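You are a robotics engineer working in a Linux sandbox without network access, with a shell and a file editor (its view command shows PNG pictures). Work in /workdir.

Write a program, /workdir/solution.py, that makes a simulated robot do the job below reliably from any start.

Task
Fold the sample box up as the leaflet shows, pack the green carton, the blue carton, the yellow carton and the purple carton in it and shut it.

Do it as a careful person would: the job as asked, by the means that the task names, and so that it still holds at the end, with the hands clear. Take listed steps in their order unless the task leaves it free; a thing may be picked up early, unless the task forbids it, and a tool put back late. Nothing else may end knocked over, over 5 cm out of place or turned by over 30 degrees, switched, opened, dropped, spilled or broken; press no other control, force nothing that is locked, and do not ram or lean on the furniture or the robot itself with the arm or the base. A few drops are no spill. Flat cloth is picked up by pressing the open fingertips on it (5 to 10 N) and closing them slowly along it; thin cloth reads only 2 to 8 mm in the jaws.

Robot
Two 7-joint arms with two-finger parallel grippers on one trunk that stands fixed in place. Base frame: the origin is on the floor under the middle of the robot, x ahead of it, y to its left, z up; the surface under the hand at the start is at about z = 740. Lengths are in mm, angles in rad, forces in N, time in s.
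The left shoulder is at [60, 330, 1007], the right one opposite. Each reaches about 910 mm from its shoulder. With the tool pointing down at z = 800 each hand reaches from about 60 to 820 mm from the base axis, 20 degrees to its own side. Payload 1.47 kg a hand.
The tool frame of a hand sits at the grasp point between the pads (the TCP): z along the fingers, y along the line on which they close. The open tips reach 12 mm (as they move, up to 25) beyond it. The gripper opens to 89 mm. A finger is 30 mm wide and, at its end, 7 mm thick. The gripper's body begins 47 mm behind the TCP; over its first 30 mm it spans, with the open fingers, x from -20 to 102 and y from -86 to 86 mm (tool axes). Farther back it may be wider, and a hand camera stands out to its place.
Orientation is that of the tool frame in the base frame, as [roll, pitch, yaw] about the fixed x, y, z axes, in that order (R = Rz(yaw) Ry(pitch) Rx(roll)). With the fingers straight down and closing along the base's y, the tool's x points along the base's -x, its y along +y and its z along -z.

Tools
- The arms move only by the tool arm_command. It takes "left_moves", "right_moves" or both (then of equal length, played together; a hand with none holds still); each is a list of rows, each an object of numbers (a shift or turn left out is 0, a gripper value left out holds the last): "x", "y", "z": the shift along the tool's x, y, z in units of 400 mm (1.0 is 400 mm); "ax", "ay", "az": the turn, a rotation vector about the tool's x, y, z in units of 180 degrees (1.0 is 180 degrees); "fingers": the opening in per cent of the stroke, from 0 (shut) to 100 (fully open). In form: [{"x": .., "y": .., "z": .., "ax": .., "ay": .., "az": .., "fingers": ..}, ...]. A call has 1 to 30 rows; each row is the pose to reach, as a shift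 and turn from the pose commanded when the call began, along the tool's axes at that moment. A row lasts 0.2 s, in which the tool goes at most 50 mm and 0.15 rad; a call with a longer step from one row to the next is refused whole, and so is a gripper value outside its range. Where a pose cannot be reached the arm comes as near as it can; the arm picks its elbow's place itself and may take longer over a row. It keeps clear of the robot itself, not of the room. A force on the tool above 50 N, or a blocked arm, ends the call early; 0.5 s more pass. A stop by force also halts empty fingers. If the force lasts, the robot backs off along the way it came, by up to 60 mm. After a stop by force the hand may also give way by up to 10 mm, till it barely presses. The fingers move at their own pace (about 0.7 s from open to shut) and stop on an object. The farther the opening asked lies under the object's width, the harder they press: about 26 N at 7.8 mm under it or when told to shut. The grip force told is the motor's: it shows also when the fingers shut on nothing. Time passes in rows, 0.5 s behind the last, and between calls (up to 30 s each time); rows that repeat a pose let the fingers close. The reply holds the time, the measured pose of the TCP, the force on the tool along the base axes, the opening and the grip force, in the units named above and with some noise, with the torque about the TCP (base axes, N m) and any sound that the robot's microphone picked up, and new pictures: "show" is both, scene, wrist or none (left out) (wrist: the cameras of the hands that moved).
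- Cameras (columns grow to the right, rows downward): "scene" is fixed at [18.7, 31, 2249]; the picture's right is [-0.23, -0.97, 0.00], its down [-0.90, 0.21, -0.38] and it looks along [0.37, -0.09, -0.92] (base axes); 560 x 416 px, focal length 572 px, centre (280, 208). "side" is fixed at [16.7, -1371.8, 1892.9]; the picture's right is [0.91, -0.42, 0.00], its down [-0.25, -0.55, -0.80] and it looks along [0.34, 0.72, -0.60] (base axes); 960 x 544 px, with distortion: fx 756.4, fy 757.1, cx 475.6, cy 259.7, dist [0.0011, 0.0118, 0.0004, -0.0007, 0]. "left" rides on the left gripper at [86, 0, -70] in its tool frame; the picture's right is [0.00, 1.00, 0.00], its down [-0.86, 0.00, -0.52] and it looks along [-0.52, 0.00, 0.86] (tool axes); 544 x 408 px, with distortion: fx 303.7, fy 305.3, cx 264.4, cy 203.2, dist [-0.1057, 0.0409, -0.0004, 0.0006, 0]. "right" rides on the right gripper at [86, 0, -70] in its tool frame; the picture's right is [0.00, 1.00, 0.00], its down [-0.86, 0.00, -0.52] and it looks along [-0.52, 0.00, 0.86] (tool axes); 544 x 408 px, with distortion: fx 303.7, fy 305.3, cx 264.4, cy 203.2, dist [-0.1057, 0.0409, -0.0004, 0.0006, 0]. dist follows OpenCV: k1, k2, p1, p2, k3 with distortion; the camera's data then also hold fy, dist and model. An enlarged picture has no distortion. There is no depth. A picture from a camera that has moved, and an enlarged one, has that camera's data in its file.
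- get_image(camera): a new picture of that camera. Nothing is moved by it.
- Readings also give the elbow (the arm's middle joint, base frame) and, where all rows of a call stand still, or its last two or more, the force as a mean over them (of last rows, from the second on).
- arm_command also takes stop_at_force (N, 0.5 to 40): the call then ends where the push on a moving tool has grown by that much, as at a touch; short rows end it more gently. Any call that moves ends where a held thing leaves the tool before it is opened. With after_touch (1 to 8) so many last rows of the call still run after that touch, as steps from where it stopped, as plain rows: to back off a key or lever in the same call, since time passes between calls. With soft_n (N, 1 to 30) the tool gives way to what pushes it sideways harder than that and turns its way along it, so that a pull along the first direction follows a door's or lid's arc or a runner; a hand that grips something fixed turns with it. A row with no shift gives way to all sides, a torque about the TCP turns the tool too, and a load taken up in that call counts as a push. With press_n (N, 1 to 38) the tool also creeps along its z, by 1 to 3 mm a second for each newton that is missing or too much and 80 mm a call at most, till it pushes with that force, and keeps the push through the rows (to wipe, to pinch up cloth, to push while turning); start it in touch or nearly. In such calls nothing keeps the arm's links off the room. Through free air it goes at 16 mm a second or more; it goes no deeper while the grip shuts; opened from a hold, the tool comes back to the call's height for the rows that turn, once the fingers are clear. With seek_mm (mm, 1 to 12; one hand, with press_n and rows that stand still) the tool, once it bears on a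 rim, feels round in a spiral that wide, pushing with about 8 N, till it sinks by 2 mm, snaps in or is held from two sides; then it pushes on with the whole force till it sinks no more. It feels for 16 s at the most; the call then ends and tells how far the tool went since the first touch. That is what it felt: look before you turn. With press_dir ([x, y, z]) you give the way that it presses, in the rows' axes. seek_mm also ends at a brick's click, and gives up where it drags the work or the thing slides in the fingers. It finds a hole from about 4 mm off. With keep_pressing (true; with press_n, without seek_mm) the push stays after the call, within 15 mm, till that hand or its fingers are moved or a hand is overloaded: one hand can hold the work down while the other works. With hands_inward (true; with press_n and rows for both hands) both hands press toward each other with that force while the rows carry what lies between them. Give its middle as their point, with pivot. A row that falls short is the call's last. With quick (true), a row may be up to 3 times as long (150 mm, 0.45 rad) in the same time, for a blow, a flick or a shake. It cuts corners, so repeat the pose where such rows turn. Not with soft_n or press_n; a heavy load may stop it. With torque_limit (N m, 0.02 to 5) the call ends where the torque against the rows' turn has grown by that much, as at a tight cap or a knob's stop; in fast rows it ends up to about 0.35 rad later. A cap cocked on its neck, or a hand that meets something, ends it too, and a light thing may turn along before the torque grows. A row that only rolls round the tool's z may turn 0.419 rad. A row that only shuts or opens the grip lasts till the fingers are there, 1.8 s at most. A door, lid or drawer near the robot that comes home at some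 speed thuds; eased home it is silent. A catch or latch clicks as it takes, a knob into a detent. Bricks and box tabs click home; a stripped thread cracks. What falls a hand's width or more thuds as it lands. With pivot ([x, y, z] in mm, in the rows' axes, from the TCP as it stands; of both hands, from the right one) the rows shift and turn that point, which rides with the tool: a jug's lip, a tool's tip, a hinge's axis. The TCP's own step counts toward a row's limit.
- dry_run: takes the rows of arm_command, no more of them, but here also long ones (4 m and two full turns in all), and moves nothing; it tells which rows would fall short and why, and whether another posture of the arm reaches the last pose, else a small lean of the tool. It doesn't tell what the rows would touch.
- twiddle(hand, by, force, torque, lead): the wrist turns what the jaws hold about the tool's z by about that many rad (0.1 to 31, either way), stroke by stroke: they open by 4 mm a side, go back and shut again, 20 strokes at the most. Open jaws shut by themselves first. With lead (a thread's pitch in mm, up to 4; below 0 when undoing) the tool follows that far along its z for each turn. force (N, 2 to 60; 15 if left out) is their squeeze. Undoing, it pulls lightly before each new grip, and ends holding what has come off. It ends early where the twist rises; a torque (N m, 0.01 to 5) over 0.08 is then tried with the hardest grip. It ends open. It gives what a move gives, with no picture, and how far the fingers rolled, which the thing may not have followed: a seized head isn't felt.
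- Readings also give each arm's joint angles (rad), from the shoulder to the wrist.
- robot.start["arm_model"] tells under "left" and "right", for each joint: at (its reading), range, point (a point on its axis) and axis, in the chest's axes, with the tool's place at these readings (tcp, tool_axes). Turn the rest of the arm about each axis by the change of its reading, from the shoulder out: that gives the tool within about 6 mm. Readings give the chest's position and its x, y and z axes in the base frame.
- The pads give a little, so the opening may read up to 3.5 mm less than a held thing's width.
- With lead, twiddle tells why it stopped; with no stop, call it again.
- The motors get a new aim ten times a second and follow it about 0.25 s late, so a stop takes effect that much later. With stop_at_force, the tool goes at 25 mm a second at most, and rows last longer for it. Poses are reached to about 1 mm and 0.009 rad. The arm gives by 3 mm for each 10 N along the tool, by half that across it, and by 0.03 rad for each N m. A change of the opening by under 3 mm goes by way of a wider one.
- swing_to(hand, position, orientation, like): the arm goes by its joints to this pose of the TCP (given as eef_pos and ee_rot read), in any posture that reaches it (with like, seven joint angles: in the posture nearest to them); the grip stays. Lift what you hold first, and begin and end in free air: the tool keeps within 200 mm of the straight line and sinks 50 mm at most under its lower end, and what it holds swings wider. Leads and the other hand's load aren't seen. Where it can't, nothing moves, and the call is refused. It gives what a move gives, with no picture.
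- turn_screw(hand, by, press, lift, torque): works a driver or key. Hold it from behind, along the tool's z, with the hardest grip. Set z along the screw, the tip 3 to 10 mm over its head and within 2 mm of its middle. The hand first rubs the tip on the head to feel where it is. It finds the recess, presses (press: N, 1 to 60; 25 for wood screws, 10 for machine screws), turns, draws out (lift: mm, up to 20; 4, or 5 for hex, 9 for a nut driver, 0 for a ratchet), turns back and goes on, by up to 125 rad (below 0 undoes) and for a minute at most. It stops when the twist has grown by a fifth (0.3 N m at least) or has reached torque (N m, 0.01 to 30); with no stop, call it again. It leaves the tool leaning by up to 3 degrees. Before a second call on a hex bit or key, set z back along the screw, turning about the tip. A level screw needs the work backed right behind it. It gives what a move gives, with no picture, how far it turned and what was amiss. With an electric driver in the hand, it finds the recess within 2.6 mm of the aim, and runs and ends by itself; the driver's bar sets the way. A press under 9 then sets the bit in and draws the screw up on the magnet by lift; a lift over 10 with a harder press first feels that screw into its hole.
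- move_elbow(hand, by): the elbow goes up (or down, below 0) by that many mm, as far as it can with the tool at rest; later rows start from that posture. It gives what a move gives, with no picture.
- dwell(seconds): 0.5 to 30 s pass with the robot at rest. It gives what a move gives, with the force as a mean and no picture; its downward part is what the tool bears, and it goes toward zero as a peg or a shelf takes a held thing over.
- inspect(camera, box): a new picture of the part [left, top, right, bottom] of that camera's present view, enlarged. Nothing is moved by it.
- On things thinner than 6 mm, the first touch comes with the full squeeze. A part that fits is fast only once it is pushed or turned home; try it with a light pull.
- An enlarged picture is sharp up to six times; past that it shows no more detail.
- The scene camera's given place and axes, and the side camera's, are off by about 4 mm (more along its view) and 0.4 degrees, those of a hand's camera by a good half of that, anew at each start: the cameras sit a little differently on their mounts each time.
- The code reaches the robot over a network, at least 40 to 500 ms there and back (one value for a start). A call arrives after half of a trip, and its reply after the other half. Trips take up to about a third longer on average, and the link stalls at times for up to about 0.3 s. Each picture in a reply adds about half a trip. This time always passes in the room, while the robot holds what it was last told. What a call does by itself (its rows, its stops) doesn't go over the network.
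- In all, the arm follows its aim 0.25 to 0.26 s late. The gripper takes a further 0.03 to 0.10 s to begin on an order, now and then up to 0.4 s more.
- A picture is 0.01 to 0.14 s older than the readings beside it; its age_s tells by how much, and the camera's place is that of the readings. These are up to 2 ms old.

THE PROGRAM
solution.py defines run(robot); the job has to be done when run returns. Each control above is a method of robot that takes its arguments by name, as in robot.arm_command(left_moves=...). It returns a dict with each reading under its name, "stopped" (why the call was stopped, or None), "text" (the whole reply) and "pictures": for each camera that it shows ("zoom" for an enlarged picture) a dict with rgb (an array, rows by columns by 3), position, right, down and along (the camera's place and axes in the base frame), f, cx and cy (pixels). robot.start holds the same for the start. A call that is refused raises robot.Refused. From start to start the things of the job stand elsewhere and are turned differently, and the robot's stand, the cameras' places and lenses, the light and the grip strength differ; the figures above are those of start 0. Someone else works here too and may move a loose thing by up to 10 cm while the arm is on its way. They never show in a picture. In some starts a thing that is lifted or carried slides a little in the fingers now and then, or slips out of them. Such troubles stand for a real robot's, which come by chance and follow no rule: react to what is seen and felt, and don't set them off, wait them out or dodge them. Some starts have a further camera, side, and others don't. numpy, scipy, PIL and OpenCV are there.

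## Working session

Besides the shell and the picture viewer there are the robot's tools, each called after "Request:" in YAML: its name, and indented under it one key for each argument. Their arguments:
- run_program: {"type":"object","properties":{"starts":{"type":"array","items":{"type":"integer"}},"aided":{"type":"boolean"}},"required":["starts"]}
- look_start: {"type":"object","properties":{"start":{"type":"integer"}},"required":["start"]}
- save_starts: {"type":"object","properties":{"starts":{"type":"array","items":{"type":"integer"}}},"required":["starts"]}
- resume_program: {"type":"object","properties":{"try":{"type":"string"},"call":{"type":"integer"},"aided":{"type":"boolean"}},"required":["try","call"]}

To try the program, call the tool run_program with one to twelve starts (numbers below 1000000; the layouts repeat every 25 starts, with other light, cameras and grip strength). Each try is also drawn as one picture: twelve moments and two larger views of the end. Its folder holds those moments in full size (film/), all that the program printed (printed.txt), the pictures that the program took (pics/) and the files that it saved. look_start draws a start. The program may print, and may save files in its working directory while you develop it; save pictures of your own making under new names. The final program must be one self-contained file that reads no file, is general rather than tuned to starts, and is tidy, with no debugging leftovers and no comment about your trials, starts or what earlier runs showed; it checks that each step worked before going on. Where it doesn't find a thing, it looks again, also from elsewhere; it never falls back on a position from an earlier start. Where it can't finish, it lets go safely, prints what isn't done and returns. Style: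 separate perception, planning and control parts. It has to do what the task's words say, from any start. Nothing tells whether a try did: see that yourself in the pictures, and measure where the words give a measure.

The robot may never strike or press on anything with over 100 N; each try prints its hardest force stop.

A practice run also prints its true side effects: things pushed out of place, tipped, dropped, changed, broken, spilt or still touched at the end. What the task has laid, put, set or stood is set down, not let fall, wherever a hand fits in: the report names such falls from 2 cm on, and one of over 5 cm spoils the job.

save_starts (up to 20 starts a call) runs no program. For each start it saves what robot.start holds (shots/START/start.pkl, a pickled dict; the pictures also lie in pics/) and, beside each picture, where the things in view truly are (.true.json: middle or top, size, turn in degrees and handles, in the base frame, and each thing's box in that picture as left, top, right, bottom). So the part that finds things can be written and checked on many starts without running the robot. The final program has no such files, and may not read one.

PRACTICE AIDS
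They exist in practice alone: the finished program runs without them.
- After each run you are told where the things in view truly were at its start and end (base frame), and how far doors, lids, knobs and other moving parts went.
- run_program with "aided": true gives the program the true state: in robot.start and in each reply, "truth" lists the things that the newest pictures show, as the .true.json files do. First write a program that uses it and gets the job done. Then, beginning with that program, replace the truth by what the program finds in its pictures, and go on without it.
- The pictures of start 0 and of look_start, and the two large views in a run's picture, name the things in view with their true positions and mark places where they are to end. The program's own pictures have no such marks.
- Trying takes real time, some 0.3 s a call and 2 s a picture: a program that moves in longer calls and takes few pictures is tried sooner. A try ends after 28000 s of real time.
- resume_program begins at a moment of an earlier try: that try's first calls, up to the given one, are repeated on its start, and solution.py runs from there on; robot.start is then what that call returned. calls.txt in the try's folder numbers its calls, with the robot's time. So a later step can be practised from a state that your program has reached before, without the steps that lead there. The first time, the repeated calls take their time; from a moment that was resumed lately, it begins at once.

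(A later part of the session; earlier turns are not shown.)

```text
truly, parts that move: sample box left back ear turns from 90 (shut) to 0 (open) degrees: 0 at the start, -76.7 to 170.6 on the way, 89.1 at the end; sample box lid flap turns from 90 (shut) to 0 (open) degrees: -0 at the start, -13.2 to 116.2 on the way, 86.8 at the end; sample box left lid wing turns from 90 (shut) to 0 (open) degrees: 0 at the start, 0 to 168.4 on the way, 99.3 at the end; sample box lid turns from 90 (shut) to 0 (open) degrees: 0 at the start, -0.1 to 92.2 on the way, 91.3 at the end; sample box left side turns from 90 (shut) to 0 (open) degrees: -0 at the start, -0 to 159.8 on the way, 90.2 at the end; sample box right lid wing turns from 90 (shut) to 0 (open) degrees: 0 at the start, 0 to 168.9 on the way, 99.6 at the end; sample box back wall turns from 90 (shut) to 0 (open) degrees: -0 at the start, -0 to 90.8 on the way, 86.1 at the end; sample box left front ear turns from 90 (shut) to 0 (open) degrees: -0 at the start, -76.7 to 171 on the way, 89.4 at the end
retry fold_back  1 t 432.5
 setback the carton is not in the fingers
retry pack blue 1 t 630.0
 setback the carton is not in the fingers
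retry pack blue 2 t 655.1
 setback stopped in row 7 (right hand): the held thing left the tool; the commanded pose is now the measured one
retry pack purple 1 t 753.0
The box is folded, packed and shut.

start 248: the program ran to its end; ended at 730 s after 342 calls; force stops 0; side effects: none; picture: runs/070_start248/film.png
truly, at the start (base frame, mm): sample box middle [597.0, 49.0, 742.0], turned 76.0 degrees; green carton middle [606.0, 242.0, 750.0], turned -95.0 degrees; sample box inside top [596.0, 50.0, 743.0], turned 76.0 degrees; blue carton middle [465.0, 304.0, 750.0], turned -130.0 degrees; yellow carton middle [448.0, -344.0, 750.0], turned -95.0 degrees; purple carton middle [609.0, -181.0, 750.0], turned 75.0 degrees; sample box right back ear middle [554.0, 188.0, 742.0], turned to 0.0 degrees (shut 90.0, open 0.0); sample box right lid wing middle [479.0, 197.0, 742.0], turned to 0.0 degrees (shut 90.0, open 0.0); sample box right side middle [628.0, 170.0, 742.0], turned to -0.0 degrees (shut 90.0, open 0.0); sample box right front ear middle [702.0, 151.0, 742.0], turned to -0.0 degrees (shut 90.0, open 0.0); sample box back wall middle [523.0, 68.0, 742.0], turned to -0.0 degrees (shut 90.0, open 0.0); sample box lid middle [454.0, 85.0, 742.0], turned to 0.0 degrees (shut 90.0, open 0.0); sample box lid flap middle [388.0, 102.0, 742.0], turned to -0.0 degrees (shut 90.0, open 0.0); sample box left back ear middle [494.0, -52.0, 742.0], turned to 0.0 degrees (shut 90.0, open 0.0); sample box left lid wing middle [424.0, -25.0, 742.0], turned to 0.0 degrees (shut 90.0, open 0.0); sample box front wall middle [672.0, 31.0, 742.0], turned to -0.0 degrees (shut 90.0, open 0.0)
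truly, at the end (base frame, mm): sample box middle [400.0, -20.0, 741.0], turned -93.0 degrees; green carton middle [428.0, 26.0, 753.0], turned 177.0 degrees; sample box inside top [402.0, -20.0, 743.0], turned -93.0 degrees; blue carton middle [384.0, 27.0, 753.0], turned 177.0 degrees; yellow carton middle [425.0, -71.0, 753.0], turned 177.0 degrees; purple carton middle [377.0, -68.0, 753.0], turned -3.0 degrees; black plug middle [464.0, -532.0, 746.0], turned 177.0 degrees; sample box right side middle [395.0, -127.0, 759.0], turned to 90.1 degrees (shut 90.0, open 0.0); sample box right back ear middle [451.0, -109.0, 759.0], turned to 91.0 degrees (shut 90.0, open 0.0); sample box right lid wing middle [400.0, -120.0, 764.0], turned to 101.5 degrees (shut 90.0, open 0.0); green plug middle [427.0, -532.0, 746.0], turned 177.0 degrees; blue plug middle [501.0, -544.0, 746.0], turned 177.0 degrees; yellow plug middle [538.0, -556.0, 746.0], turned 177.0 degrees; sample box left side middle [406.0, 86.0, 759.0], turned to 90.5 degrees (shut 90.0, open 0.0); sample box left lid wing middle [410.0, 79.0, 764.0], turned to 100.3 degrees (shut 90.0, open 0.0); red plug middle [390.0, -556.0, 746.0], turned 177.0 degrees
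truly, parts that move: sample box right back ear turns from 90 (shut) to 0 (open) degrees: 0 at the start, -77.5 to 172 on the way, 91 at the end; sample box right lid wing turns from 90 (shut) to 0 (open) degrees: 0 at the start, 0 to 172 on the way, 101.5 at the end; sample box right side turns from 90 (shut) to 0 (open) degrees: -0 at the start, -0 to 160 on the way, 90.1 at the end; sample box right front ear turns from 90 (shut) to 0 (open) degrees: -0 at the start, -77.6 to 172 on the way, 89.4 at the end; sample box back wall turns from 90 (shut) to 0 (open) degrees: -0 at the start, -0 to 90.8 on the way, 86.4 at the end; sample box lid turns from 90 (shut) to 0 (open) degrees: 0 at the start, -0.1 to 93.7 on the way, 93.7 at the end; sample box lid flap turns from 90 (shut) to 0 (open) degrees: -0 at the start, -9.7 to 113.1 on the way, 85.1 at the end; sample box left back ear turns from 90 (shut) to 0 (open) degrees: 0 at the start, -76.5 to 169.6 on the way, 89.2 at the end
The box is folded, packed and shut.

start 254: the program ran to its end; ended at 771 s after 360 calls; force stops 1, the hardest at 50 N; side effects: none; picture: runs/070_start254/film.png
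truly, at the start (base frame, mm): sample box middle [509.0, 84.0, 742.0], turned 106.0 degrees; green carton middle [356.0, 209.0, 750.0], turned -44.0 degrees; sample box inside top [507.0, 83.0, 743.0], turned 106.0 degrees; blue carton middle [564.0, 355.0, 750.0], turned 145.0 degrees; yellow carton middle [319.0, -161.0, 750.0], turned -156.0 degrees; purple carton middle [355.0, -285.0, 750.0], turned 162.0 degrees; sample box left lid wing middle [397.0, -69.0, 742.0], turned to 0.0 degrees (shut 90.0, open 0.0); sample box left back ear middle [471.0, -56.0, 742.0], turned to 0.0 degrees (shut 90.0, open 0.0); sample box right back ear middle [401.0, 181.0, 742.0], turned to 0.0 degrees (shut 90.0, open 0.0); sample box right side middle [474.0, 203.0, 742.0], turned to -0.0 degrees (shut 90.0, open 0.0); sample box lid middle [367.0, 42.0, 742.0], turned to 0.0 degrees (shut 90.0, open 0.0); sample box lid flap middle [302.0, 23.0, 742.0], turned to -0.0 degrees (shut 90.0, open 0.0); sample box right lid wing middle [332.0, 151.0, 742.0], turned to 0.0 degrees (shut 90.0, open 0.0); sample box back wall middle [435.0, 62.0, 742.0], turned to -0.0 degrees (shut 90.0, open 0.0); sample box left side middle [544.0, -35.0, 742.0], turned to -0.0 degrees (shut 90.0, open 0.0); sample box right front ear middle [548.0, 224.0, 742.0], turned to -0.0 degrees (shut 90.0, open 0.0)
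truly, at the end (base frame, mm): sample box middle [358.0, -15.0, 741.0], turned -95.0 degrees; green carton middle [391.0, 32.0, 753.0], turned 176.0 degrees; sample box inside top [359.0, -15.0, 743.0], turned -95.0 degrees; blue carton middle [343.0, 34.0, 753.0], turned -5.0 degrees; yellow carton middle [382.0, -62.0, 753.0], turned 175.0 degrees; purple carton middle [336.0, -61.0, 753.0], turned 176.0 degrees; blue plug middle [451.0, -494.0, 746.0], turned 177.0 degrees; black plug middle [414.0, -482.0, 746.0], turned 177.0 degrees; yellow plug middle [488.0, -506.0, 746.0], turned 177.0 degrees; green plug middle [377.0, -482.0, 746.0], turned 177.0 degrees; sample box right back ear middle [406.0, -105.0, 759.0], turned to 91.4 degrees (shut 90.0, open 0.0); red plug middle [340.0, -506.0, 746.0], turned 177.0 degrees; sample box right lid wing middle [355.0, -114.0, 763.0], turned to 101.5 degrees (shut 90.0, open 0.0); sample box right side middle [349.0, -121.0, 759.0], turned to 90.1 degrees (shut 90.0, open 0.0); white plug middle [303.0, -494.0, 746.0], turned 177.0 degrees; sample box left side middle [366.0, 91.0, 759.0], turned to 90.2 degrees (shut 90.0, open 0.0)
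truly, parts that move: sample box left lid wing turns from 90 (shut) to 0 (open) degrees: 0 at the start, 0 to 167.5 on the way, 98.8 at the end; sample box left back ear turns from 90 (shut) to 0 (open) degrees: 0 at the start, -75.5 to 170.4 on the way, 89.2 at the end; sample box right back ear turns from 90 (shut) to 0 (open) degrees: 0 at the start, -76.3 to 172 on the way, 91.4 at the end; sample box right side turns from 90 (shut) to 0 (open) degrees: -0 at the start, -0.1 to 159.6 on the way, 90.1 at the end; sample box lid turns from 90 (shut) to 0 (open) degrees: 0 at the start, -1.1 to 94.3 on the way, 94.3 at the end; sample box lid flap turns from 90 (shut) to 0 (open) degrees: -0 at the start, -11.3 to 112 on the way, 84.8 at the end; sample box right lid wing turns from 90 (shut) to 0 (open) degrees: 0 at the start, 0 to 172 on the way, 101.5 at the end; sample box back wall turns from 90 (shut) to 0 (open) degrees: -0 at the start, -0 to 90.8 on the way, 86.5 at the end
 setback stopped in row 7 (right hand): the force on the tool passed its limit at 50 N (the readings are from after the stop); the commanded pose is now the measured one
retry lay_out  1 t 131.5
retry fold_back  1 t 428.5
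The box is folded, packed and shut.

start 233: the program ran to its end; ended at 820 s after 373 calls; force stops 1, the hardest at 60 N; side effects: none; picture: runs/070_start233/film.png
truly, at the start (base frame, mm): sample box middle [444.0, 73.0, 741.0], turned -71.0 degrees; green carton middle [402.0, 367.0, 750.0], turned 86.0 degrees; sample box inside top [445.0, 74.0, 743.0], turned -71.0 degrees; blue carton middle [546.0, 334.0, 750.0], turned -12.0 degrees; yellow carton middle [351.0, -163.0, 750.0], turned 176.0 degrees; purple carton middle [544.0, -170.0, 750.0], turned 76.0 degrees; sample box right front ear middle [412.0, -69.0, 741.0], turned to 0.0 degrees (shut 90.0, open 0.0); sample box right side middle [485.0, -44.0, 741.0], turned to 0.0 degrees (shut 90.0, open 0.0); sample box left side middle [403.0, 191.0, 741.0], turned to 0.0 degrees (shut 90.0, open 0.0); sample box left back ear middle [475.0, 215.0, 741.0], turned to 0.0 degrees (shut 90.0, open 0.0); sample box left front ear middle [330.0, 165.0, 741.0], turned to 0.0 degrees (shut 90.0, open 0.0); sample box right back ear middle [556.0, -19.0, 741.0], turned to 0.0 degrees (shut 90.0, open 0.0); sample box left lid wing middle [548.0, 231.0, 741.0], turned to 0.0 degrees (shut 90.0, open 0.0); sample box front wall middle [371.0, 48.0, 741.0], turned to -0.0 degrees (shut 90.0, open 0.0); sample box wall top middle [352.0, 41.0, 741.0], turned to -0.0 degrees (shut 90.0, open 0.0); sample box inner wall middle [332.0, 35.0, 741.0], turned to 0.0 degrees (shut 90.0, open 0.0)
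truly, at the end (base frame, mm): sample box middle [408.0, -20.0, 741.0], turned -93.0 degrees; green carton middle [438.0, 27.0, 753.0], turned -3.0 degrees; sample box inside top [410.0, -20.0, 743.0], turned -93.0 degrees; blue carton middle [392.0, 29.0, 753.0], turned -3.0 degrees; yellow carton middle [434.0, -68.0, 753.0], turned 178.0 degrees; purple carton middle [387.0, -67.0, 753.0], turned -2.0 degrees; black plug middle [464.0, -432.0, 746.0], turned 177.0 degrees; blue plug middle [501.0, -444.0, 746.0], turned 177.0 degrees; green plug middle [427.0, -432.0, 746.0], turned 177.0 degrees; yellow plug middle [538.0, -456.0, 746.0], turned 177.0 degrees; red plug middle [390.0, -456.0, 746.0], turned 177.0 degrees; white plug middle [353.0, -444.0, 746.0], turned 177.0 degrees; sample box right side middle [403.0, -126.0, 759.0], turned to 91.5 degrees (shut 90.0, open 0.0); sample box right lid wing middle [409.0, -120.0, 763.0], turned to 101.6 degrees (shut 90.0, open 0.0); sample box right back ear middle [460.0, -108.0, 758.0], turned to 90.8 degrees (shut 90.0, open 0.0); sample box left side middle [413.0, 86.0, 759.0], turned to 91.5 degrees (shut 90.0, open 0.0)
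truly, parts that move: sample box right front ear turns from 90 (shut) to 0 (open) degrees: 0 at the start, -76.3 to 170.1 on the way, 89.4 at the end; sample box right side turns from 90 (shut) to 0 (open) degrees: 0 at the start, 0 to 159.6 on the way, 91.5 at the end; sample box left side turns from 90 (shut) to 0 (open) degrees: 0 at the start, 0 to 159.7 on the way, 91.5 at the end; sample box left back ear turns from 90 (shut) to 0 (open) degrees: 0 at the start, -76.5 to 169.9 on the way, 89.3 at the end; sample box left front ear turns from 90 (shut) to 0 (open) degrees: 0 at the start, -76.5 to 171.3 on the way, 89.4 at the end; sample box right back ear turns from 90 (shut) to 0 (open) degrees: 0 at the start, -76.3 to 172 on the way, 90.8 at the end; sample box left lid wing turns from 90 (shut) to 0 (open) degrees: 0 at the start, 0 to 167.5 on the way, 98.8 at the end; sample box front wall turns from 90 (shut) to 0 (open) degrees: -0 at the start, -0 to 92 on the way, 89.1 at the end
retry fold_front  1 t 333.3
 setback stopped in row 4 (right hand): the force on the tool passed its limit at 60 N (the readings are from after the stop); the commanded pose is now the measured one
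retry fold_front  2 t 373.6
 setback the carton is not in the fingers
retry pack green 1 t 620.1
The box is folded, packed and shut.

start 267: the program ran to its end; ended at 975 s after 427 calls; force stops 0; side effects: none; picture: runs/070_start267/film.png
truly, at the start (base frame, mm): sample box middle [469.0, -56.0, 742.0], turned -154.0 degrees; green carton middle [437.0, 207.0, 750.0], turned 157.0 degrees; sample box inside top [469.0, -58.0, 743.0], turned -154.0 degrees; blue carton middle [610.0, 133.0, 750.0], turned -146.0 degrees; yellow carton middle [620.0, -317.0, 750.0], turned -130.0 degrees; purple carton middle [656.0, 7.0, 750.0], turned 36.0 degrees; sample box right lid wing middle [432.0, -242.0, 742.0], turned to 0.0 degrees (shut 90.0, open 0.0); sample box lid flap middle [564.0, -250.0, 742.0], turned to -0.0 degrees (shut 90.0, open 0.0); sample box lid middle [534.0, -189.0, 742.0], turned to 0.0 degrees (shut 90.0, open 0.0); sample box right back ear middle [391.0, -179.0, 742.0], turned to 0.0 degrees (shut 90.0, open 0.0); sample box back wall middle [503.0, -125.0, 742.0], turned to -0.0 degrees (shut 90.0, open 0.0); sample box left front ear middle [546.0, 67.0, 742.0], turned to -0.0 degrees (shut 90.0, open 0.0); sample box inner wall middle [416.0, 49.0, 742.0], turned to 0.0 degrees (shut 90.0, open 0.0); sample box wall top middle [425.0, 31.0, 742.0], turned to 0.0 degrees (shut 90.0, open 0.0); sample box front wall middle [435.0, 12.0, 742.0], turned to -0.0 degrees (shut 90.0, open 0.0); sample box right side middle [357.0, -111.0, 742.0], turned to -0.0 degrees (shut 90.0, open 0.0)
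truly, at the end (base frame, mm): sample box middle [400.0, -20.0, 741.0], turned -92.0 degrees; green carton middle [431.0, 26.0, 753.0], turned -2.0 degrees; sample box inside top [401.0, -20.0, 743.0], turned -92.0 degrees; blue carton middle [384.0, 26.0, 753.0], turned 178.0 degrees; yellow carton middle [425.0, -70.0, 753.0], turned 178.0 degrees; purple carton middle [379.0, -67.0, 753.0], turned -2.0 degrees; sample box right side middle [397.0, -126.0, 759.0], turned to 90.6 degrees (shut 90.0, open 0.0); sample box right lid wing middle [402.0, -120.0, 764.0], turned to 99.0 degrees (shut 90.0, open 0.0); sample box right back ear middle [452.0, -108.0, 759.0], turned to 91.6 degrees (shut 90.0, open 0.0); sample box left side middle [403.0, 86.0, 759.0], turned to 90.5 degrees (shut 90.0, open 0.0); sample box left lid wing middle [408.0, 79.0, 764.0], turned to 101.7 degrees (shut 90.0, open 0.0); black plug middle [464.0, -582.0, 746.0], turned 177.0 degrees; sample box left back ear middle [458.0, 64.0, 759.0], turned to 89.2 degrees (shut 90.0, open 0.0); sample box right front ear middle [341.0, -103.0, 759.0], turned to 89.4 degrees (shut 90.0, open 0.0); green plug middle [427.0, -582.0, 746.0], turned 177.0 degrees; blue plug middle [501.0, -594.0, 746.0], turned 177.0 degrees
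truly, parts that move: sample box right lid wing turns from 90 (shut) to 0 (open) degrees: 0 at the start, 0 to 167.4 on the way, 99 at the end; sample box lid flap turns from 90 (shut) to 0 (open) degrees: -0 at the start, -10.6 to 120.9 on the way, 85 at the end; sample box lid turns from 90 (shut) to 0 (open) degrees: 0 at the start, -0.2 to 94 on the way, 94 at the end; sample box right back ear turns from 90 (shut) to 0 (open) degrees: 0 at the start, -75.8 to 171.2 on the way, 91.6 at the end; sample box back wall turns from 90 (shut) to 0 (open) degrees: -0 at the start, -0 to 90.9 on the way, 86.5 at the end; sample box left front ear turns from 90 (shut) to 0 (open) degrees: -0 at the start, -76.2 to 170.7 on the way, 89.4 at the end; sample box inner wall turns from 90 (shut) to 0 (open) degrees: 0 at the start, -0.7 to 111.5 on the way, 89.6 at the end; sample box wall top turns from 90 (shut) to 0 (open) degrees: 0 at the start, -0.1 to 98.5 on the way, 89.2 at the end
 setback stopped in row 10 (left hand): the held thing left the tool; the commanded pose is now the measured one
retry lay_out  1 t 70.8
 setback the carton is not in the fingers
retry lay_out  2 t 100.9
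 setback the carton is not in the fingers
retry pack yellow 1 t 786.3
 setback the carton is not in the fingers
retry pack yellow 2 t 822.4
The box is folded, packed and shut.

start 240: the program ran to its end; ended at 676 s after 321 calls; force stops 0; side effects: none; picture: runs/070_start240/film.png
truly, at the start (base frame, mm): sample box middle [600.0, -101.0, 742.0], turned -136.0 degrees; green carton middle [594.0, 247.0, 750.0], turned 14.0 degrees; sample box inside top [601.0, -102.0, 743.0], turned -136.0 degrees; blue carton middle [502.0, 130.0, 750.0], turned -5.0 degrees; yellow carton middle [457.0, -274.0, 750.0], turned -105.0 degrees; purple carton middle [789.0, -338.0, 750.0], turned 101.0 degrees; sample box right back ear middle [564.0, -242.0, 742.0], turned to 0.0 degrees (shut 90.0, open 0.0); sample box right lid wing middle [623.0, -289.0, 742.0], turned to 0.0 degrees (shut 90.0, open 0.0); sample box right side middle [511.0, -188.0, 742.0], turned to -0.0 degrees (shut 90.0, open 0.0); sample box back wall middle [654.0, -156.0, 742.0], turned to -0.0 degrees (shut 90.0, open 0.0); sample box lid middle [703.0, -207.0, 742.0], turned to 0.0 degrees (shut 90.0, open 0.0); sample box right front ear middle [458.0, -132.0, 742.0], turned to -0.0 degrees (shut 90.0, open 0.0); sample box lid flap middle [750.0, -256.0, 742.0], turned to -0.0 degrees (shut 90.0, open 0.0); sample box inner wall middle [518.0, -17.0, 742.0], turned to 0.0 degrees (shut 90.0, open 0.0); sample box wall top middle [532.0, -31.0, 742.0], turned to 0.0 degrees (shut 90.0, open 0.0); sample box front wall middle [547.0, -46.0, 742.0], turned to -0.0 degrees (shut 90.0, open 0.0)
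truly, at the end (base frame, mm): sample box middle [479.0, -16.0, 741.0], turned -94.0 degrees; green carton middle [509.0, 30.0, 753.0], turned -4.0 degrees; sample box inside top [480.0, -16.0, 743.0], turned -94.0 degrees; blue carton middle [462.0, 35.0, 753.0], turned -4.0 degrees; yellow carton middle [503.0, -65.0, 753.0], turned 176.0 degrees; purple carton middle [458.0, -59.0, 753.0], turned -3.0 degrees; sample box right side middle [472.0, -122.0, 759.0], turned to 90.2 degrees (shut 90.0, open 0.0); sample box right lid wing middle [477.0, -117.0, 763.0], turned to 98.3 degrees (shut 90.0, open 0.0); sample box right back ear middle [527.0, -106.0, 759.0], turned to 94.3 degrees (shut 90.0, open 0.0); sample box left side middle [486.0, 90.0, 759.0], turned to 90.0 degrees (shut 90.0, open 0.0); sample box left lid wing middle [490.0, 84.0, 763.0], turned to 96.1 degrees (shut 90.0, open 0.0); sample box left front ear middle [429.0, 72.0, 759.0], turned to 89.4 degrees (shut 90.0, open 0.0); green plug middle [527.0, -582.0, 746.0], turned 177.0 degrees; sample box left back ear middle [540.0, 66.0, 759.0], turned to 89.2 degrees (shut 90.0, open 0.0); black plug middle [564.0, -582.0, 746.0], turned 177.0 degrees; white plug middle [453.0, -594.0, 746.0], turned 177.0 degrees
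truly, parts that move: sample box right back ear turns from 90 (shut) to 0 (open) degrees: 0 at the start, -75.1 to 169.1 on the way, 94.3 at the end; sample box right lid wing turns from 90 (shut) to 0 (open) degrees: 0 at the start, 0 to 167 on the way, 98.3 at the end; sample box right side turns from 90 (shut) to 0 (open) degrees: -0 at the start, -0 to 159.2 on the way, 90.2 at the end; sample box back wall turns from 90 (shut) to 0 (open) degrees: -0 at the start, -0 to 90.9 on the way, 86.4 at the end; sample box lid turns from 90 (shut) to 0 (open) degrees: 0 at the start, -0.2 to 94.5 on the way, 94.4 at the end; sample box right front ear turns from 90 (shut) to 0 (open) degrees: -0 at the start, -75.1 to 172 on the way, 89.4 at the end; sample box lid flap turns from 90 (shut) to 0 (open) degrees: -0 at the start, -9.9 to 114.6 on the way, 84.6 at the end; sample box inner wall turns from 90 (shut) to 0 (open) degrees: 0 at the start, -0.9 to 110.8 on the way, 91.7 at the end
The box is folded, packed and shut.

start 205: the program ran to its end; ended at 750 s after 330 calls; force stops 0; side effects: none; picture: runs/070_start205/film.png
truly, at the start (base frame, mm): sample box middle [640.0, 69.0, 742.0], turned 125.0 degrees; green carton middle [774.0, 256.0, 750.0], turned -131.0 degrees; sample box inside top [639.0, 68.0, 743.0], turned 125.0 degrees; blue carton middle [490.0, 219.0, 750.0], turned -8.0 degrees; yellow carton middle [615.0, -331.0, 750.0], turned 86.0 degrees; purple carton middle [719.0, -234.0, 750.0], turned 11.0 degrees; sample box right back ear middle [507.0, 128.0, 742.0], turned to 0.0 degrees (shut 90.0, open 0.0); sample box right lid wing middle [451.0, 78.0, 742.0], turned to 0.0 degrees (shut 90.0, open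 0.0); sample box right side middle [569.0, 171.0, 742.0], turned to -0.0 degrees (shut 90.0, open 0.0); red plug middle [490.0, -506.0, 746.0], turned 177.0 degrees; white plug middle [453.0, -494.0, 746.0], turned 177.0 degrees; sample box lid middle [518.0, -15.0, 742.0], turned to 0.0 degrees (shut 90.0, open 0.0); sample box back wall middle [577.0, 25.0, 742.0], turned to -0.0 degrees (shut 90.0, open 0.0); sample box right front ear middle [633.0, 215.0, 742.0], turned to -0.0 degrees (shut 90.0, open 0.0); green plug middle [527.0, -482.0, 746.0], turned 177.0 degrees; sample box lid flap middle [463.0, -54.0, 742.0], turned to -0.0 degrees (shut 90.0, open 0.0)
truly, at the end (base frame, mm): sample box middle [480.0, -18.0, 741.0], turned -93.0 degrees; green carton middle [509.0, 28.0, 753.0], turned 177.0 degrees; sample box inside top [481.0, -18.0, 743.0], turned -93.0 degrees; blue carton middle [462.0, 29.0, 753.0], turned 177.0 degrees; yellow carton middle [505.0, -67.0, 753.0], turned -3.0 degrees; purple carton middle [459.0, -64.0, 753.0], turned -3.0 degrees; green plug middle [527.0, -482.0, 746.0], turned 177.0 degrees; white plug middle [453.0, -494.0, 746.0], turned 177.0 degrees; black plug middle [564.0, -482.0, 746.0], turned 177.0 degrees; red plug middle [490.0, -506.0, 746.0], turned 177.0 degrees; sample box right side middle [474.0, -124.0, 759.0], turned to 90.1 degrees (shut 90.0, open 0.0); sample box right lid wing middle [480.0, -118.0, 763.0], turned to 98.7 degrees (shut 90.0, open 0.0); blue plug middle [601.0, -494.0, 746.0], turned 177.0 degrees; sample box right back ear middle [531.0, -107.0, 759.0], turned to 90.6 degrees (shut 90.0, open 0.0); sample box right front ear middle [420.0, -100.0, 759.0], turned to 89.4 degrees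 (shut 90.0, open 0.0); sample box left side middle [485.0, 88.0, 759.0], turned to 90.1 degrees (shut 90.0, open 0.0)
truly, parts that move: sample box right back ear turns from 90 (shut) to 0 (open) degrees: 0 at the start, -75.8 to 170.3 on the way, 90.6 at the end; sample box right lid wing turns from 90 (shut) to 0 (open) degrees: 0 at the start, 0 to 167.2 on the way, 98.7 at the end; sample box right side turns from 90 (shut) to 0 (open) degrees: -0 at the start, -0.1 to 159.5 on the way, 90.1 at the end; sample box lid turns from 90 (shut) to 0 (open) degrees: 0 at the start, -0.2 to 94.3 on the way, 94.3 at the end; sample box back wall turns from 90 (shut) to 0 (open) degrees: -0 at the start, -0 to 90.7 on the way, 86.5 at the end; sample box right front ear turns from 90 (shut) to 0 (open) degrees: -0 at the start, -75.9 to 170.5 on the way, 89.4 at the end; sample box lid flap turns from 90 (shut) to 0 (open) degrees: -0 at the start, -11.3 to 111.7 on the way, 84.7 at the end; sample box left lid wing turns from 90 (shut) to 0 (open) degrees: 0 at the start, 0 to 170.1 on the way, 100.4 at the end
The box is folded, packed and shut.

start 206: the program ran to its end; ended at 785 s after 340 calls; force stops 0; side effects: none; picture: runs/070_start206/film.png
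truly, at the start (base frame, mm): sample box middle [509.0, 2.0, 742.0], turned 87.0 degrees; green carton middle [382.0, 224.0, 750.0], turned 72.0 degrees; sample box inside top [508.0, 2.0, 743.0], turned 87.0 degrees; blue carton middle [493.0, 257.0, 750.0], turned -120.0 degrees; yellow carton middle [569.0, -295.0, 750.0], turned 54.0 degrees; purple carton middle [478.0, -194.0, 750.0], turned -120.0 degrees; sample box right back ear middle [440.0, 130.0, 742.0], turned to 0.0 degrees (shut 90.0, open 0.0); sample box right lid wing middle [365.0, 125.0, 742.0], turned to 0.0 degrees (shut 90.0, open 0.0); sample box right side middle [516.0, 126.0, 742.0], turned to -0.0 degrees (shut 90.0, open 0.0); sample box left back ear middle [427.0, -117.0, 742.0], turned to 0.0 degrees (shut 90.0, open 0.0); sample box left side middle [503.0, -122.0, 742.0], turned to -0.0 degrees (shut 90.0, open 0.0); sample box left lid wing middle [353.0, -104.0, 742.0], turned to 0.0 degrees (shut 90.0, open 0.0); sample box back wall middle [433.0, 7.0, 742.0], turned to -0.0 degrees (shut 90.0, open 0.0); sample box right front ear middle [593.0, 122.0, 742.0], turned to -0.0 degrees (shut 90.0, open 0.0); sample box lid middle [361.0, 10.0, 742.0], turned to 0.0 degrees (shut 90.0, open 0.0); sample box left front ear middle [579.0, -126.0, 742.0], turned to -0.0 degrees (shut 90.0, open 0.0)
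truly, at the end (base frame, mm): sample box middle [403.0, -17.0, 741.0], turned -93.0 degrees; green carton middle [435.0, 32.0, 753.0], turned -3.0 degrees; sample box inside top [404.0, -17.0, 743.0], turned -93.0 degrees; blue carton middle [386.0, 32.0, 753.0], turned 178.0 degrees; yellow carton middle [430.0, -65.0, 753.0], turned -2.0 degrees; purple carton middle [385.0, -65.0, 753.0], turned 178.0 degrees; black plug middle [464.0, -482.0, 746.0], turned 177.0 degrees; blue plug middle [501.0, -494.0, 746.0], turned 177.0 degrees; green plug middle [427.0, -482.0, 746.0], turned 177.0 degrees; yellow plug middle [538.0, -506.0, 746.0], turned 177.0 degrees; red plug middle [390.0, -506.0, 746.0], turned 177.0 degrees; sample box right lid wing middle [403.0, -117.0, 764.0], turned to 99.5 degrees (shut 90.0, open 0.0); sample box right side middle [398.0, -123.0, 759.0], turned to 90.2 degrees (shut 90.0, open 0.0); white plug middle [353.0, -494.0, 746.0], turned 177.0 degrees; sample box right back ear middle [454.0, -106.0, 759.0], turned to 91.7 degrees (shut 90.0, open 0.0); sample box left side middle [407.0, 89.0, 759.0], turned to 91.7 degrees (shut 90.0, open 0.0)
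truly, parts that move: sample box right back ear turns from 90 (shut) to 0 (open) degrees: 0 at the start, -75 to 172 on the way, 91.7 at the end; sample box right lid wing turns from 90 (shut) to 0 (open) degrees: 0 at the start, 0 to 168.5 on the way, 99.5 at the end; sample box right side turns from 90 (shut) to 0 (open) degrees: -0 at the start, -0 to 159.2 on the way, 90.2 at the end; sample box left back ear turns from 90 (shut) to 0 (open) degrees: 0 at the start, -77.2 to 170 on the way, 90.6 at the end; sample box left side turns from 90 (shut) to 0 (open) degrees: -0 at the start, -0.1 to 159.9 on the way, 91.7 at the end; sample box left lid wing turns from 90 (shut) to 0 (open) degrees: 0 at the start, 0 to 172 on the way, 101.8 at the end; sample box back wall turns from 90 (shut) to 0 (open) degrees: -0 at the start, -0 to 90.8 on the way, 86.4 at the end; sample box right front ear turns from 90 (shut) to 0 (open) degrees: -0 at the start, -75.1 to 169.9 on the way, 89.4 at the end
The box is folded, packed and shut.
```

```bash
cd /workdir; sed -n 28,420p dev/p5_control.py
```

```text
        return least_squares(error, vec(0, 0, 0, 1.8, 0, 1.2, 0), bounds=self.range.T).x


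class Arms:
    """Moves the hands through absolute poses and keeps the latest readings."""

    def __init__(self, robot):
        start = robot.start
        self.robot, self.reading, self.clicks = robot, dict(start), 0
        self.kinematics = {h: Kinematics(start["arm_model"][h], vec(*start["chest position"]),
                                         np.array(start["chest axes"])) for h in HANDS}
        self.aim = {h: self.pose(h) for h in HANDS}

    def pose(self, hand):
        R = Rotation.from_euler("xyz", self.reading[hand + "_ee_rot"]).as_matrix()
        return Pose(self.reading[hand + "_eef_pos"], R)

    def force(self, hand):
        return vec(*self.reading[hand + "_force"])

    def width(self, hand):
        return self.reading[hand + "_width"]

    def fingertip(self, hand, pad=None):
        pose, width = self.pose(hand), self.width(hand)
        p = pose.p + pose.R[:, 2] * tip_reach(width)
        if pad is not None:
            p += pose.R[:, 1] * np.sign(pose.R[:, 1] @ vec(pad)) * width / 2
        return p

    def solids(self, looking):
        """Rough shapes of what may hide the bench from a hand's camera."""
        solids = []
        for hand in HANDS:
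            pose, gap, tip = self.pose(hand), self.width(hand) / 2, tip_reach(self.width(hand))
            shapes = [np.vstack([cuboid((-15, gap, tip), (15, gap + 7, tip)),
                                 cuboid((-17, gap, tip - 45), (17, gap + 22, tip - 45))]),
                      np.vstack([cuboid((-19, gap, tip - 35), (19, gap + 24, tip - 35)),
                                 cuboid((-20, 12, -47), (20, gap / 2 + 55, -47))])]
            shapes += [shape * (1, -1, 1) for shape in shapes]
            if hand != looking:
                shapes += [cuboid((-45, -55, -z - 50), (45, 55, -z)) for z in range(47, 250, 50)]
                shapes += [cuboid((0, -22, -115), (108, 22, -50)), cuboid((-55, -18, -118), (0, 18, -72))]
                forearm = np.linspace(pose.p - WRIST * pose.R[:, 2], self.reading[hand + "_elbow"], 6)
                solids += [cuboid(p - 55, p + 55) for p in forearm]
            solids += [pose.p + shape @ pose.R.T for shape in shapes]
        return solids

    def take(self, reply):
        self.reading.update(reply)
        self.clicks += sum(line.count("click") for line in re.findall(r"heard.*", reply["text"]))
        return reply

    def wait(self, seconds):
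        self.take(self.robot.dwell(seconds=seconds))

    def swing(self, hand, pose):
        """Go by the joints, into the elbow-up posture. Returns whether the robot agreed."""
        try:
            self.take(self.robot.swing_to(hand=hand, position=pose.p.tolist(),
                                          orientation=Rotation.from_matrix(pose.R).as_euler("xyz").tolist(),
                                          like=self.kinematics[hand].inverse(pose).tolist()))
        except self.robot.Refused:
            return False
        self.aim[hand] = pose.opened(None)
        self.trim(hand)
        return True

    def move(self, paths, step=48.0, rest=0, carrying=False, **options):
        """Play {hand: pose or list of poses} together, at most step mm a row, and rest for some rows.
        Card that springs out from between the fingers ends a call and resets both aims; unless
        something is being carried, the move then goes on. Returns whether a wanted touch ended it."""
        rows = self._rows(paths, step, rest)
        while any(rows.values()):
            part = {h: r[:30] for h, r in rows.items()}
            moves = {h + "_moves": [self._row(self.aim[h], pose) for pose in r] for h, r in part.items()}
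            reply = self.take(self.robot.arm_command(**moves, **options))
            if reply["stopped"]:
                if "as much as was asked" in reply["stopped"]:
                    self.trim(*rows)
                    return True
                meant = dict(self.aim)
                self.settle(*HANDS)
                if carrying or "left the tool" not in reply["stopped"]:
                    raise Setback(reply["stopped"])
                done = int(re.search(r"row (\d+)", reply["text"]).group(1))
                left = {h: r[min(done, len(r) - 1):] for h, r in rows.items()}
                for hand in set(HANDS) - set(rows):
                    self.move({hand: meant[hand]}, step=8)
            elif "out of reach" in reply["text"]:
                self.settle(*rows)
                raise Setback("a hand could not reach its place")
            else:
                self.aim.update({h: r[-1] for h, r in part.items()})
                left = {h: r[30:] for h, r in rows.items()}
            rows = self._rows(left, step + 0.01, 0)
        return False

    def settle(self, *hands):
        """Take the measured pose as the commanded one."""
        self.aim.update({h: self.pose(h) for h in hands})

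    def trim(self, *hands):
        """Correct the aim of a hand at rest by its readings; a turn within the arm's accuracy is ignored."""
        for hand in hands:
            pose, aim = self.pose(hand), self.aim[hand]
            astray = Rotation.from_matrix(pose.R @ aim.R.T).magnitude() > 0.011
            self.aim[hand] = Pose(pose.p, pose.R if astray else aim.R)

    def _rows(self, paths, step, rest):
        paths = {h: p if isinstance(p, list) else [p] for h, p in paths.items()}
        last = {h: self.aim[h] for h in paths}
        rows = {h: [] for h in paths}
        for i in range(max(map(len, paths.values()), default=0)):
            goal = {h: p[min(i, len(p) - 1)] for h, p in paths.items()}
            turns = {h: Rotation.from_matrix(last[h].R.T @ goal[h].R).as_rotvec() for h in paths}
            count = max(1, *(math.ceil(max(np.linalg.norm(goal[h].p - last[h].p) / step,
                                           np.linalg.norm(turns[h]) / 0.145) - 1e-6) for h in paths))
            for h in paths:
                for k in np.arange(1, count + 1) / count:
                    rows[h].append(Pose(last[h].p + k * (goal[h].p - last[h].p),
                                        last[h].R @ Rotation.from_rotvec(k * turns[h]).as_matrix(), goal[h].width))
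            last = goal
        return {h: r + r[-1:] * rest for h, r in rows.items()}

    @staticmethod
    def _row(origin, pose):
        shift = origin.R.T @ (pose.p - origin.p) / 400
        turn = Rotation.from_matrix(origin.R.T @ pose.R).as_rotvec() / math.pi
        row = dict(zip(("x", "y", "z", "ax", "ay", "az"), np.r_[shift, turn].tolist()))
        if pose.width is not None:
            row["fingers"] = float(np.clip(100 * pose.width / STROKE, 0, 100))
        return row


class Hold:
    """Shut fingers that press a panel on the bench. The aim lies deeper by what the arm gives."""

    def __init__(self, box, at, axes):
        self.box, self.at, self.axes, self.load = box, at, axes, 0.0

    def pose(self, load, height=0.0):
        give = vec(0, -0.17, -0.58) - 0.27 * self.axes[:, 2] * (1, 1, 0)
        return self.box.tip(vec(*self.at, CARD + 9 * abs(self.axes[2, 0]) + height) + load * give, self.axes, 0)


class Hands(Arms):
    """Going about over the bench, holding the box down, sliding it, and carrying cartons."""

    def __init__(self, robot):
        super().__init__(robot)
        self.holds, self.load = {}, None

    def route(self, hand, goal, clearance):
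        """Up, across with the fingertips this high, and down; the wrist turns the way it can."""
        up, over = self.aim[hand].opened(None).at_least(clearance), goal.at_least(clearance)
        turn = wrap(azimuth(wrist_offset(hand, over)) - azimuth(wrist_offset(hand, up))) \
            + heading(hand, over) - heading(hand, up)
        half = rot_z(turn / 2) @ up.R
        tilt = Rotation.from_matrix(rot_z(-turn / 2) @ over.R @ half.T).as_rotvec()
        middle = Pose((up.p + over.p) / 2, Rotation.from_rotvec(tilt / 2).as_matrix() @ half, goal.width)
        return [up, middle, over, goal]

    def travel(self, goals, clearance=110, carrying=False, felt=40):
        """Go to these poses; below a certain height, the way down is felt for."""
        above = {h: goal.at_least(felt) for h, goal in goals.items()}
        self.move({h: self.route(h, goal, clearance) for h, goal in above.items()}, rest=1, carrying=carrying)
        if any(np.linalg.norm(self.pose(h).p - goal.p) > 12 for h, goal in above.items()):
            raise Setback("a hand did not get where it was sent")
        self.trim(*goals)
        if any(above[h].p[2] > goal.p[2] for h, goal in goals.items()):
            if self.move(goals, step=5, stop_at_force=7):
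                raise Setback("the fingers came down on something")
            self.trim(*goals)

    def resting(self, hand):
        return np.linalg.norm(self.aim[hand].p - rest_pose(hand).p) < 20

    def retire(self, *hands):
        """Let go and wait aside. An arm that is twisted, or can't get there straight, goes by its joints."""
        for hand in hands:
            self.release(hand)
        with contextlib.suppress(Setback):
            self.move({h: self.route(h, rest_pose(h), 175) for h in hands if not self.resting(h)})
        for hand in hands:
            twisted = abs(self.reading[hand + "_joint angles"][2]) > 0.9 and not self.holds and not self.load
            if twisted or not self.resting(hand):
                with contextlib.suppress(Setback):
                    self.move({hand: self.aim[hand].at_least(175)})
                self.swing(hand, rest_pose(hand))
        if not all(map(self.resting, hands)):
            raise Setback("a hand can't get out of the way")

    def back_off(self):
        """After a setback: put a carton back, ease off the box, open the hands a little and lift them."""
        with contextlib.suppress(Setback):
            if self.load and self._has(self.load[0]):
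                grip, floor, trail = self.load
                self.move({grip.hand: self.aim[grip.hand].at_least(CARRY_HEIGHT)}, step=20)
                self.carry(grip, trail[::-1])
                self.put(grip, trail[0], floor, grip.gap)
        self.load = None
        for hand in HANDS:
            with contextlib.suppress(Setback):
                self.release(hand)
                self.move({hand: self.aim[hand].opened(self.width(hand) + 12)})
                self.move({hand: self.aim[hand].at_least(90)}, step=12)
        with contextlib.suppress(Setback):
            self.retire(*HANDS)

    def hold(self, hand, hold, force, clearance):
        self.release(hand)
        self.travel({hand: hold.pose(0, 11)}, clearance)
        self.holds[hand], hold.load = hold, 0.7 * force
        self.move({hand: [hold.pose(0), hold.pose(hold.load)]}, step=5, rest=2)
        self.bear(hand, force)

    def bear(self, hand, force):
        hold = self.holds[hand]
        hold.load = min(hold.load + force - self.force(hand)[2], force + 12)
        self.move({hand: hold.pose(hold.load)}, step=4, rest=2)

    def holds_at(self, hand, at):
        return hand in self.holds and self.holds[hand].at == at

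    def release(self, hand):
        if hand in self.holds:
            hold = self.holds.pop(hand)
            self.move({hand: [hold.pose(0), hold.pose(0, 12)]}, step=6)

    def slide(self, drag, clearance):
        first, last = drag.frames[0], drag.frames[-1]
        self.travel({h: drag.pose(h, first, 12, 8) for h in HANDS}, clearance)
        self.move({h: [drag.pose(h, first, gap, -0.7) for gap in (12, -7)] for h in HANDS}, step=4, rest=2)
        pushes = [self.force(h) @ first.R @ out for h, (_, out) in drag.grips.items()]
        if min(pushes) < 4:
            raise Setback("the box is not between the hands")
        self.move({h: [drag.pose(h, frame, -7, 0.5) for frame in drag.frames] for h in HANDS}, step=25)
        self.move({h: [drag.pose(h, last, 1, 0.5), drag.pose(h, last, 10, 1)] for h in HANDS}, step=25)

    def tow(self, tow, clearance):
        hand, first, last = tow.hand, tow.frames[0], tow.frames[-1]
        self.travel({hand: tow.pose(first, 30)}, clearance)
        self.move({hand: tow.pose(first, 5)}, rest=1)
        if self.width(hand) < 6.5:
            raise Setback("the front wall is not between the fingers")
        self.move({hand: [tow.pose(frame, 5) for frame in tow.frames]}, step=20, rest=1, carrying=True)
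        self.move({hand: tow.pose(last, 24)})
        self.move({hand: tow.pose(last, 24, 25)}, step=15)

    def pick(self, grip, carton, floor):
        hand = grip.hand
        self.travel({hand: grip.pose(carton, floor, grip.gap)}, 60)
        self.move({hand: grip.pose(carton, floor, -8)}, rest=1)
        self._check_held(grip)
        self.load = grip, floor, [carton]
        self.move({hand: grip.pose(carton, CARRY_HEIGHT, -8)}, step=20, carrying=True)
        self._check_held(grip)

    def _has(self, grip):
        return -4.5 < self.width(grip.hand) - grip.span < 2.2

    def _check_held(self, grip):
        if not self._has(grip):
            raise Setback("the carton is not in the fingers")

    def carry(self, grip, frames):
        for frame in frames:
            self.travel({grip.hand: grip.pose(frame, CARRY_HEIGHT, -8)}, 0, carrying=True)
            self._check_held(grip)
            self.load[2].append(frame)

    def lay_flat(self, box, x, y, inside):
        """Take a tipped carton by the sides of its upper part, and lay it down beside the box."""
        hand, span = "left" if x < 0 else "right", CARTON[0]
        take = box.tip((x, y, 41), leaning(X, 0, SIGN[hand] * (-X if inside else X)), span)
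        down = box.tip((170 * SIGN[hand], 40, 5), leaning(-Y, 35, Y), span).opened(span - 8)
        self.travel({hand: take.opened(span + 34)}, felt=75)
        self.move({hand: take.opened(span - 8)}, rest=1)
        self._check_held(Grip(hand, 90))
        self.travel({hand: down.shifted(0, 0, 70)}, 86, carrying=True)
        self.move({hand: down}, step=4, carrying=True, stop_at_force=4)
        self.move({hand: self.aim[hand].opened(span + 34)})
        self.move({hand: self.aim[hand].at_least(110)}, step=20)

    def draw_over(self, hand, carton, shift):
        """Press the fingertips on a carton's top and draw it straight over the floor of the box.
        Returns whether it lay flat; if it didn't, it is left as it is."""
        self.travel({hand: carton.tip((0, 0, 66), leaning(X, 0, X), 30)})
        self.move({hand: self.aim[hand]}, rest=22, press_n=7)
        self.trim(hand)
        flat = self.fingertip(hand)[2] < TABLE_Z + CARD + CARTON[2] + 8
        if flat:
            self.move({hand: self.aim[hand].shifted(shift + 2 * unit(shift))}, step=2, press_n=7)
            self.trim(hand)
        self.move({hand: self.aim[hand].at_least(75)}, step=15)
        return flat

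    def put(self, grip, frame, floor, gap):
        """Set the carton down and let go. If it meets something on the way, lift it and return False."""
        hand, down = grip.hand, grip.pose(frame, floor - 0.5, -8)
        self.move({hand: down}, step=4, carrying=True, stop_at_force=5)
        if self.pose(hand).p[2] > down.p[2] + 11:
            self.move({hand: grip.pose(frame, CARRY_HEIGHT, -8)}, step=20, carrying=True)
            return False
        self.load = None
        self.move({hand: self.aim[hand].opened(grip.span + gap)})
        self.move({hand: self.aim[hand].at_least(50)}, step=20)
        return True


class Folder(Hands):
    """The strokes that fold the box, in its frame. A crease keeps about half of the angle that it
    is bent to, so panels are folded well past where they are to stay."""

    def push_edge(self, hand, box, pad, out, force):
        """Press a pad on a cut edge with this force; pad(depth) is its pose. Returns the depth."""
        self.move({hand: [pad(-9), pad(force)]}, step=4, rest=2)
        return force + np.clip(force - self.force(hand) @ box.R @ out, -3, 3)

    def pry(self, hand, box, hinge, out, length, camera):
        """Lift a flat panel: the pad on its edge takes it up by friction."""
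        def pad(distance, z):
            return box.tip(vec(*hinge, z) + out * distance, leaning(out, 6, camera), 45, out)

        self.travel({hand: pad(length + 9, 8)})
        depth = self.push_edge(hand, box, lambda d: pad(length - d, -0.4), out, 12)
        self.move({hand: [pad(length * cosd(a) - depth, length * sind(a) - 3 * sind(a) ** 2 - 0.3)
                          for a in range(0, 57, 4)] + [pad(length - 6, 0.77 * length)]}, step=4)

    def fold_over(self, hand, box, hinge, out, radius, camera, angle, seconds, approach):
        """Get under a raised panel, take it over to this angle and keep it there for a while."""
        def pad(distance, z):
            return box.tip(vec(*hinge, z) + out * distance, leaning(out, 6, camera), 45, out)

        if approach:
            self.travel({hand: pad(radius + 16, 40)})
        arc = [pad(radius * cosd(a) + 1.5 * sind(a), 1.5 + radius * sind(a) - 1.5 * cosd(a))
               for a in np.linspace(22, angle, 16)]
        self.move({hand: [pad(radius + 14, 25), pad(radius + 14, 3), pad(radius + 3, 3)] + arc}, step=8)
        self.wait(seconds)
        way_out = [(-0.8, 0.8), (-0.3, 1.2), (0.5, 1.3), (1, 2.5)][angle < 150:]
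        self.move({hand: [pad(radius * d, radius * z) for d, z in way_out]}, step=12)

    def fold_ear(self, hand, box, end):
        """Sweep an ear round to the inside and pinch it against its side wall. Returns whether it gave way."""
        def pad(x, y, z=9, width=32):
            return box.tip((SIGN[hand] * x, end * y, z), leaning(X, 0, Y), width, -SIGN[hand] * X)

        way = ((148, 62), (143, 81), (131, 94, 8), (105, 95, 7), (92, 88), (82, 76, 13), (77, 66, 17), (77, 52, 20), (77, 26))
        self.travel({hand: pad(148, 38)}, 60)
        self.move({hand: [pad(*p) for p in way]}, step=9)
        free = np.linalg.norm(self.force(hand)) < 6
        if free:
            self.move({hand: [pad(109 - w, 26, 9, w) for w in (27, 21.5, 16, 11)]}, rest=3)
            self.move({hand: [pad(109 - w, 26, 9, w) for w in (16, 21.5, 27, 32)]}, step=15)
        self.move({hand: pad(77, 26, 60)}, step=15)
        return free

    def raise_front(self, box):
        """From beyond the bench's edge, stand the front wall up and bend its top inward."""
        def pad(y, z, lean=15):
            return box.tip((45, y, z), leaning(-Y, lean, X), 56, -Y)

        self.travel({"right": pad(-143, 12)})
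        self.move({"right": [pad(-142, 2), pad(-139, -7), pad(-131, -7)]}, step=4, rest=1)
        way = ((-129.5, 2), (-126, 12), (-121, 21), (-113, 31), (-102, 41), (-88, 49), (-74, 55, 10), (-58, 59, 5),
               (-45, 58, 0), (-35, 51, 0), (-28, 43, 0), (-25, 37, 0))
        self.move({"right": [pad(*p) for p in way]}, step=7, rest=4)
        self.move({"right": [pad(-30, 50, 0), pad(-45, 66, 0), pad(-75, 72, 0), pad(-90, 100, 0)]}, step=15)

    def roll_front(self, box, curled):
        """Hook the inner wall down, pinch it to the front wall while lifting its tabs over the floor, and
        push them into the slots. A wall curled by an earlier go is stood up first. Returns whether the walls met."""
        def pad(y, z, width=50, lean=28):
            return box.tip((50, y, z), leaning(-Y, lean, -X), width, Y)

        if curled:
            way = ((-78, 54, 36), (-50, 53, 36), (-30, 50, 36), (-30, 39, 34, 20), (-30, 29, 33, 8), (-31, 20, 33, -2),
                   (-33, 12, 35, -15))
        else:
            way = ((-100, 62), (-75, 66), (-56, 66), (-40, 60), (-29, 50), (-24, 38, 46, 22), (-24, 29, 44, 10),
                   (-26, 20, 44, -2), (-30, 11, 42, -15))
        self.travel({"right": pad(*way[0])})
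        self.move({"right": [pad(*p) for p in way[1:]] + [pad(-35, 5, 38, -15)]}, step=5, rest=2)
        for y, z in ((-55, 14), (-55, 17), (-55, 20), (-56, 23), (-60, 19), (-66, 16)):
            self.move({"right": pad(y, z, 0, -15)}, step=5, rest=2)
            if self.width("right") < 15:
                break
        clicks, met = self.clicks, 8 < self.width("right") < 15
        for z in range(9, -8, -4) if met else ():
            self.move({"right": pad(-56, z, 0, 0)}, step=4, rest=2)
            if self.clicks > clicks or self.force("right")[2] > 36 or self.fingertip("right")[2] < TABLE_Z + 4.5:
```

```bash
cd /workdir; cat dev/lg.sh; grep -n -B14 -A4 "passed its limit" runs/070_start218/log.txt | cut -c1-230 | head -40
```

```text
# usage: lg.sh run 'from' 'to'   prints a part of the log, shortened
awk -v a="$2" -v b="${3:-zzzz}" '$0~a{p=1} p&&$0~b&&!($0~a){exit} p' /workdir/runs/$1/log.txt | sed 's/ q \[[^]]*\]//g; s/ n [0-9]* sh/ sh/; s/ st 0.0[0-9]* db.....//; s/; the commanded pose.*//; s/  */ /g; s/\[ /[/g' | cut -c1-${W:-190}
85-  80   172   . sight/travel  (l F [-3.9 -2.9 25.3]) R tip [ 64.5  10.7 247.4] F [-0.3  0.3  0.1] w 88.4 g 0 q [-0.4  0.6  0.3]
86-  81   172 SEE ok at 446 -20 270.9 moved [0.8 1.1 0.1] err [ 1.  -0.7  0.1] n 149 sh 0.80 st 0.001 db 0.24 rs=96/93 rbe=-40/? rfe=-44/?
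87-  81   172 STEP fold_side left 0
88-  82   174   . retire/release  L tip [-34.9  -0.7  15.1] F [ 0.3 -0.3 -0.1] w 0.2 g 23 q [ 0.3 -0.2 -0.2]
89-  83   177   . hold_floor/retire  L tip [-350.4   43.5  187.9] F [-0.5  1.1  0.1] w 88.6 g 0 q [ 0.2 -0.7 -0.1]
90-  84   179   . hold/travel  R tip [36.   2.6 39.5] F [-0.6 -0.6  0.1] w 0.3 g 21 q [0.2 0.6 0. ]
91-  85   181   . hold/travel  R tip [35.1 -1.3 14.8] F [0.1 0.6 0.7] w 0.3 g 21 q [ 0.3  0.6 -0. ]
92-  86   183   . hold_floor/hold  R tip [33.8  1.2  3.2] F [ 2.  -5.  21.8] w 0.3 g 21 q [ 0.4  0.6 -0. ]
93-  87   184   . hold/bear  R tip [33.8  1.2  3.1] F [ 2.  -6.1 25.9] w 0.3 g 21 q [ 0.4  0.6 -0. ]
94-  88   187   . sight/travel  L tip [-66.   13.1 246.2] F [0.  0.1 0.5] w 88.6 g 0 q [-0.2 -0.2  0.7] (r F [ 1.7 -5.5 25.4])
95-  89   187 SEE ok at 445 -19 270.9 moved [-0.3  0.4  0. ] err [ 0.6 -1.   0.1] n 98 sh 0.68 st 0.000 db 0.23 
96-  90   190   . pry/travel  L tip [-128.7   -0.9   39. ] F [ 0.4 -0.5  0.4] w 44.3 g 0 q [ 0.2 -0.3  0.3] (r F [ 1.2 -5.7 25.3])
97-  91   191   . pry/travel  L tip [-128.9    2.2   11.2] F [0.7 0.2 0.6] w 44.3 g 0 q [ 0.3 -0.3  0.2] (r F [ 0.  -5.  24.6])
98-  92   194   . pry/push_edge  L tip [-116.4   -0.2    2.6] F [ 0.1 -0.2 -0.9] w 44.3 g 0 q [ 0.3 -0.3  0.3] (r F [ 0.2 -0.8  3.8])
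99:  92   194   ! stopped in row 11 (right hand): the force on the tool passed its limit at 50 N (the readings are from after the stop); the commanded pose is now the measured one
100:  92   194 SETBACK stopped in row 11 (right hand): the force on the tool passed its limit at 50 N (the readings are from after the stop); the commanded pose is now the measured one
101-  93   195   . back_off  L tip [-116.7   -0.3    4.6] F [-0.7  0.8  0. ] w 56.5 g 0 q [ 0.3 -0.3  0.3] (r F [ 0.5 -2.1  3.6])
102-  94   197   . back_off  L tip [-117.1    0.8   92.7] F [-0.4 -0.1 -0.6] w 56.5 g 0 q [ 0.1 -0.4  0.4] (r F [-0.3 -0.5  2.9])
103-  95   198   . back_off/release  R tip [35.2  0.4 13. ] F [-1.2  1.1  0. ] w 0.3 g 0 q [ 0.3  0.6 -0. ]
104-  96   199   . back_off  R tip [34.9  0.3 12.6] F [-0.1  0.5  0.1] w 12.2 g 0 q [ 0.3  0.6 -0. ]
```

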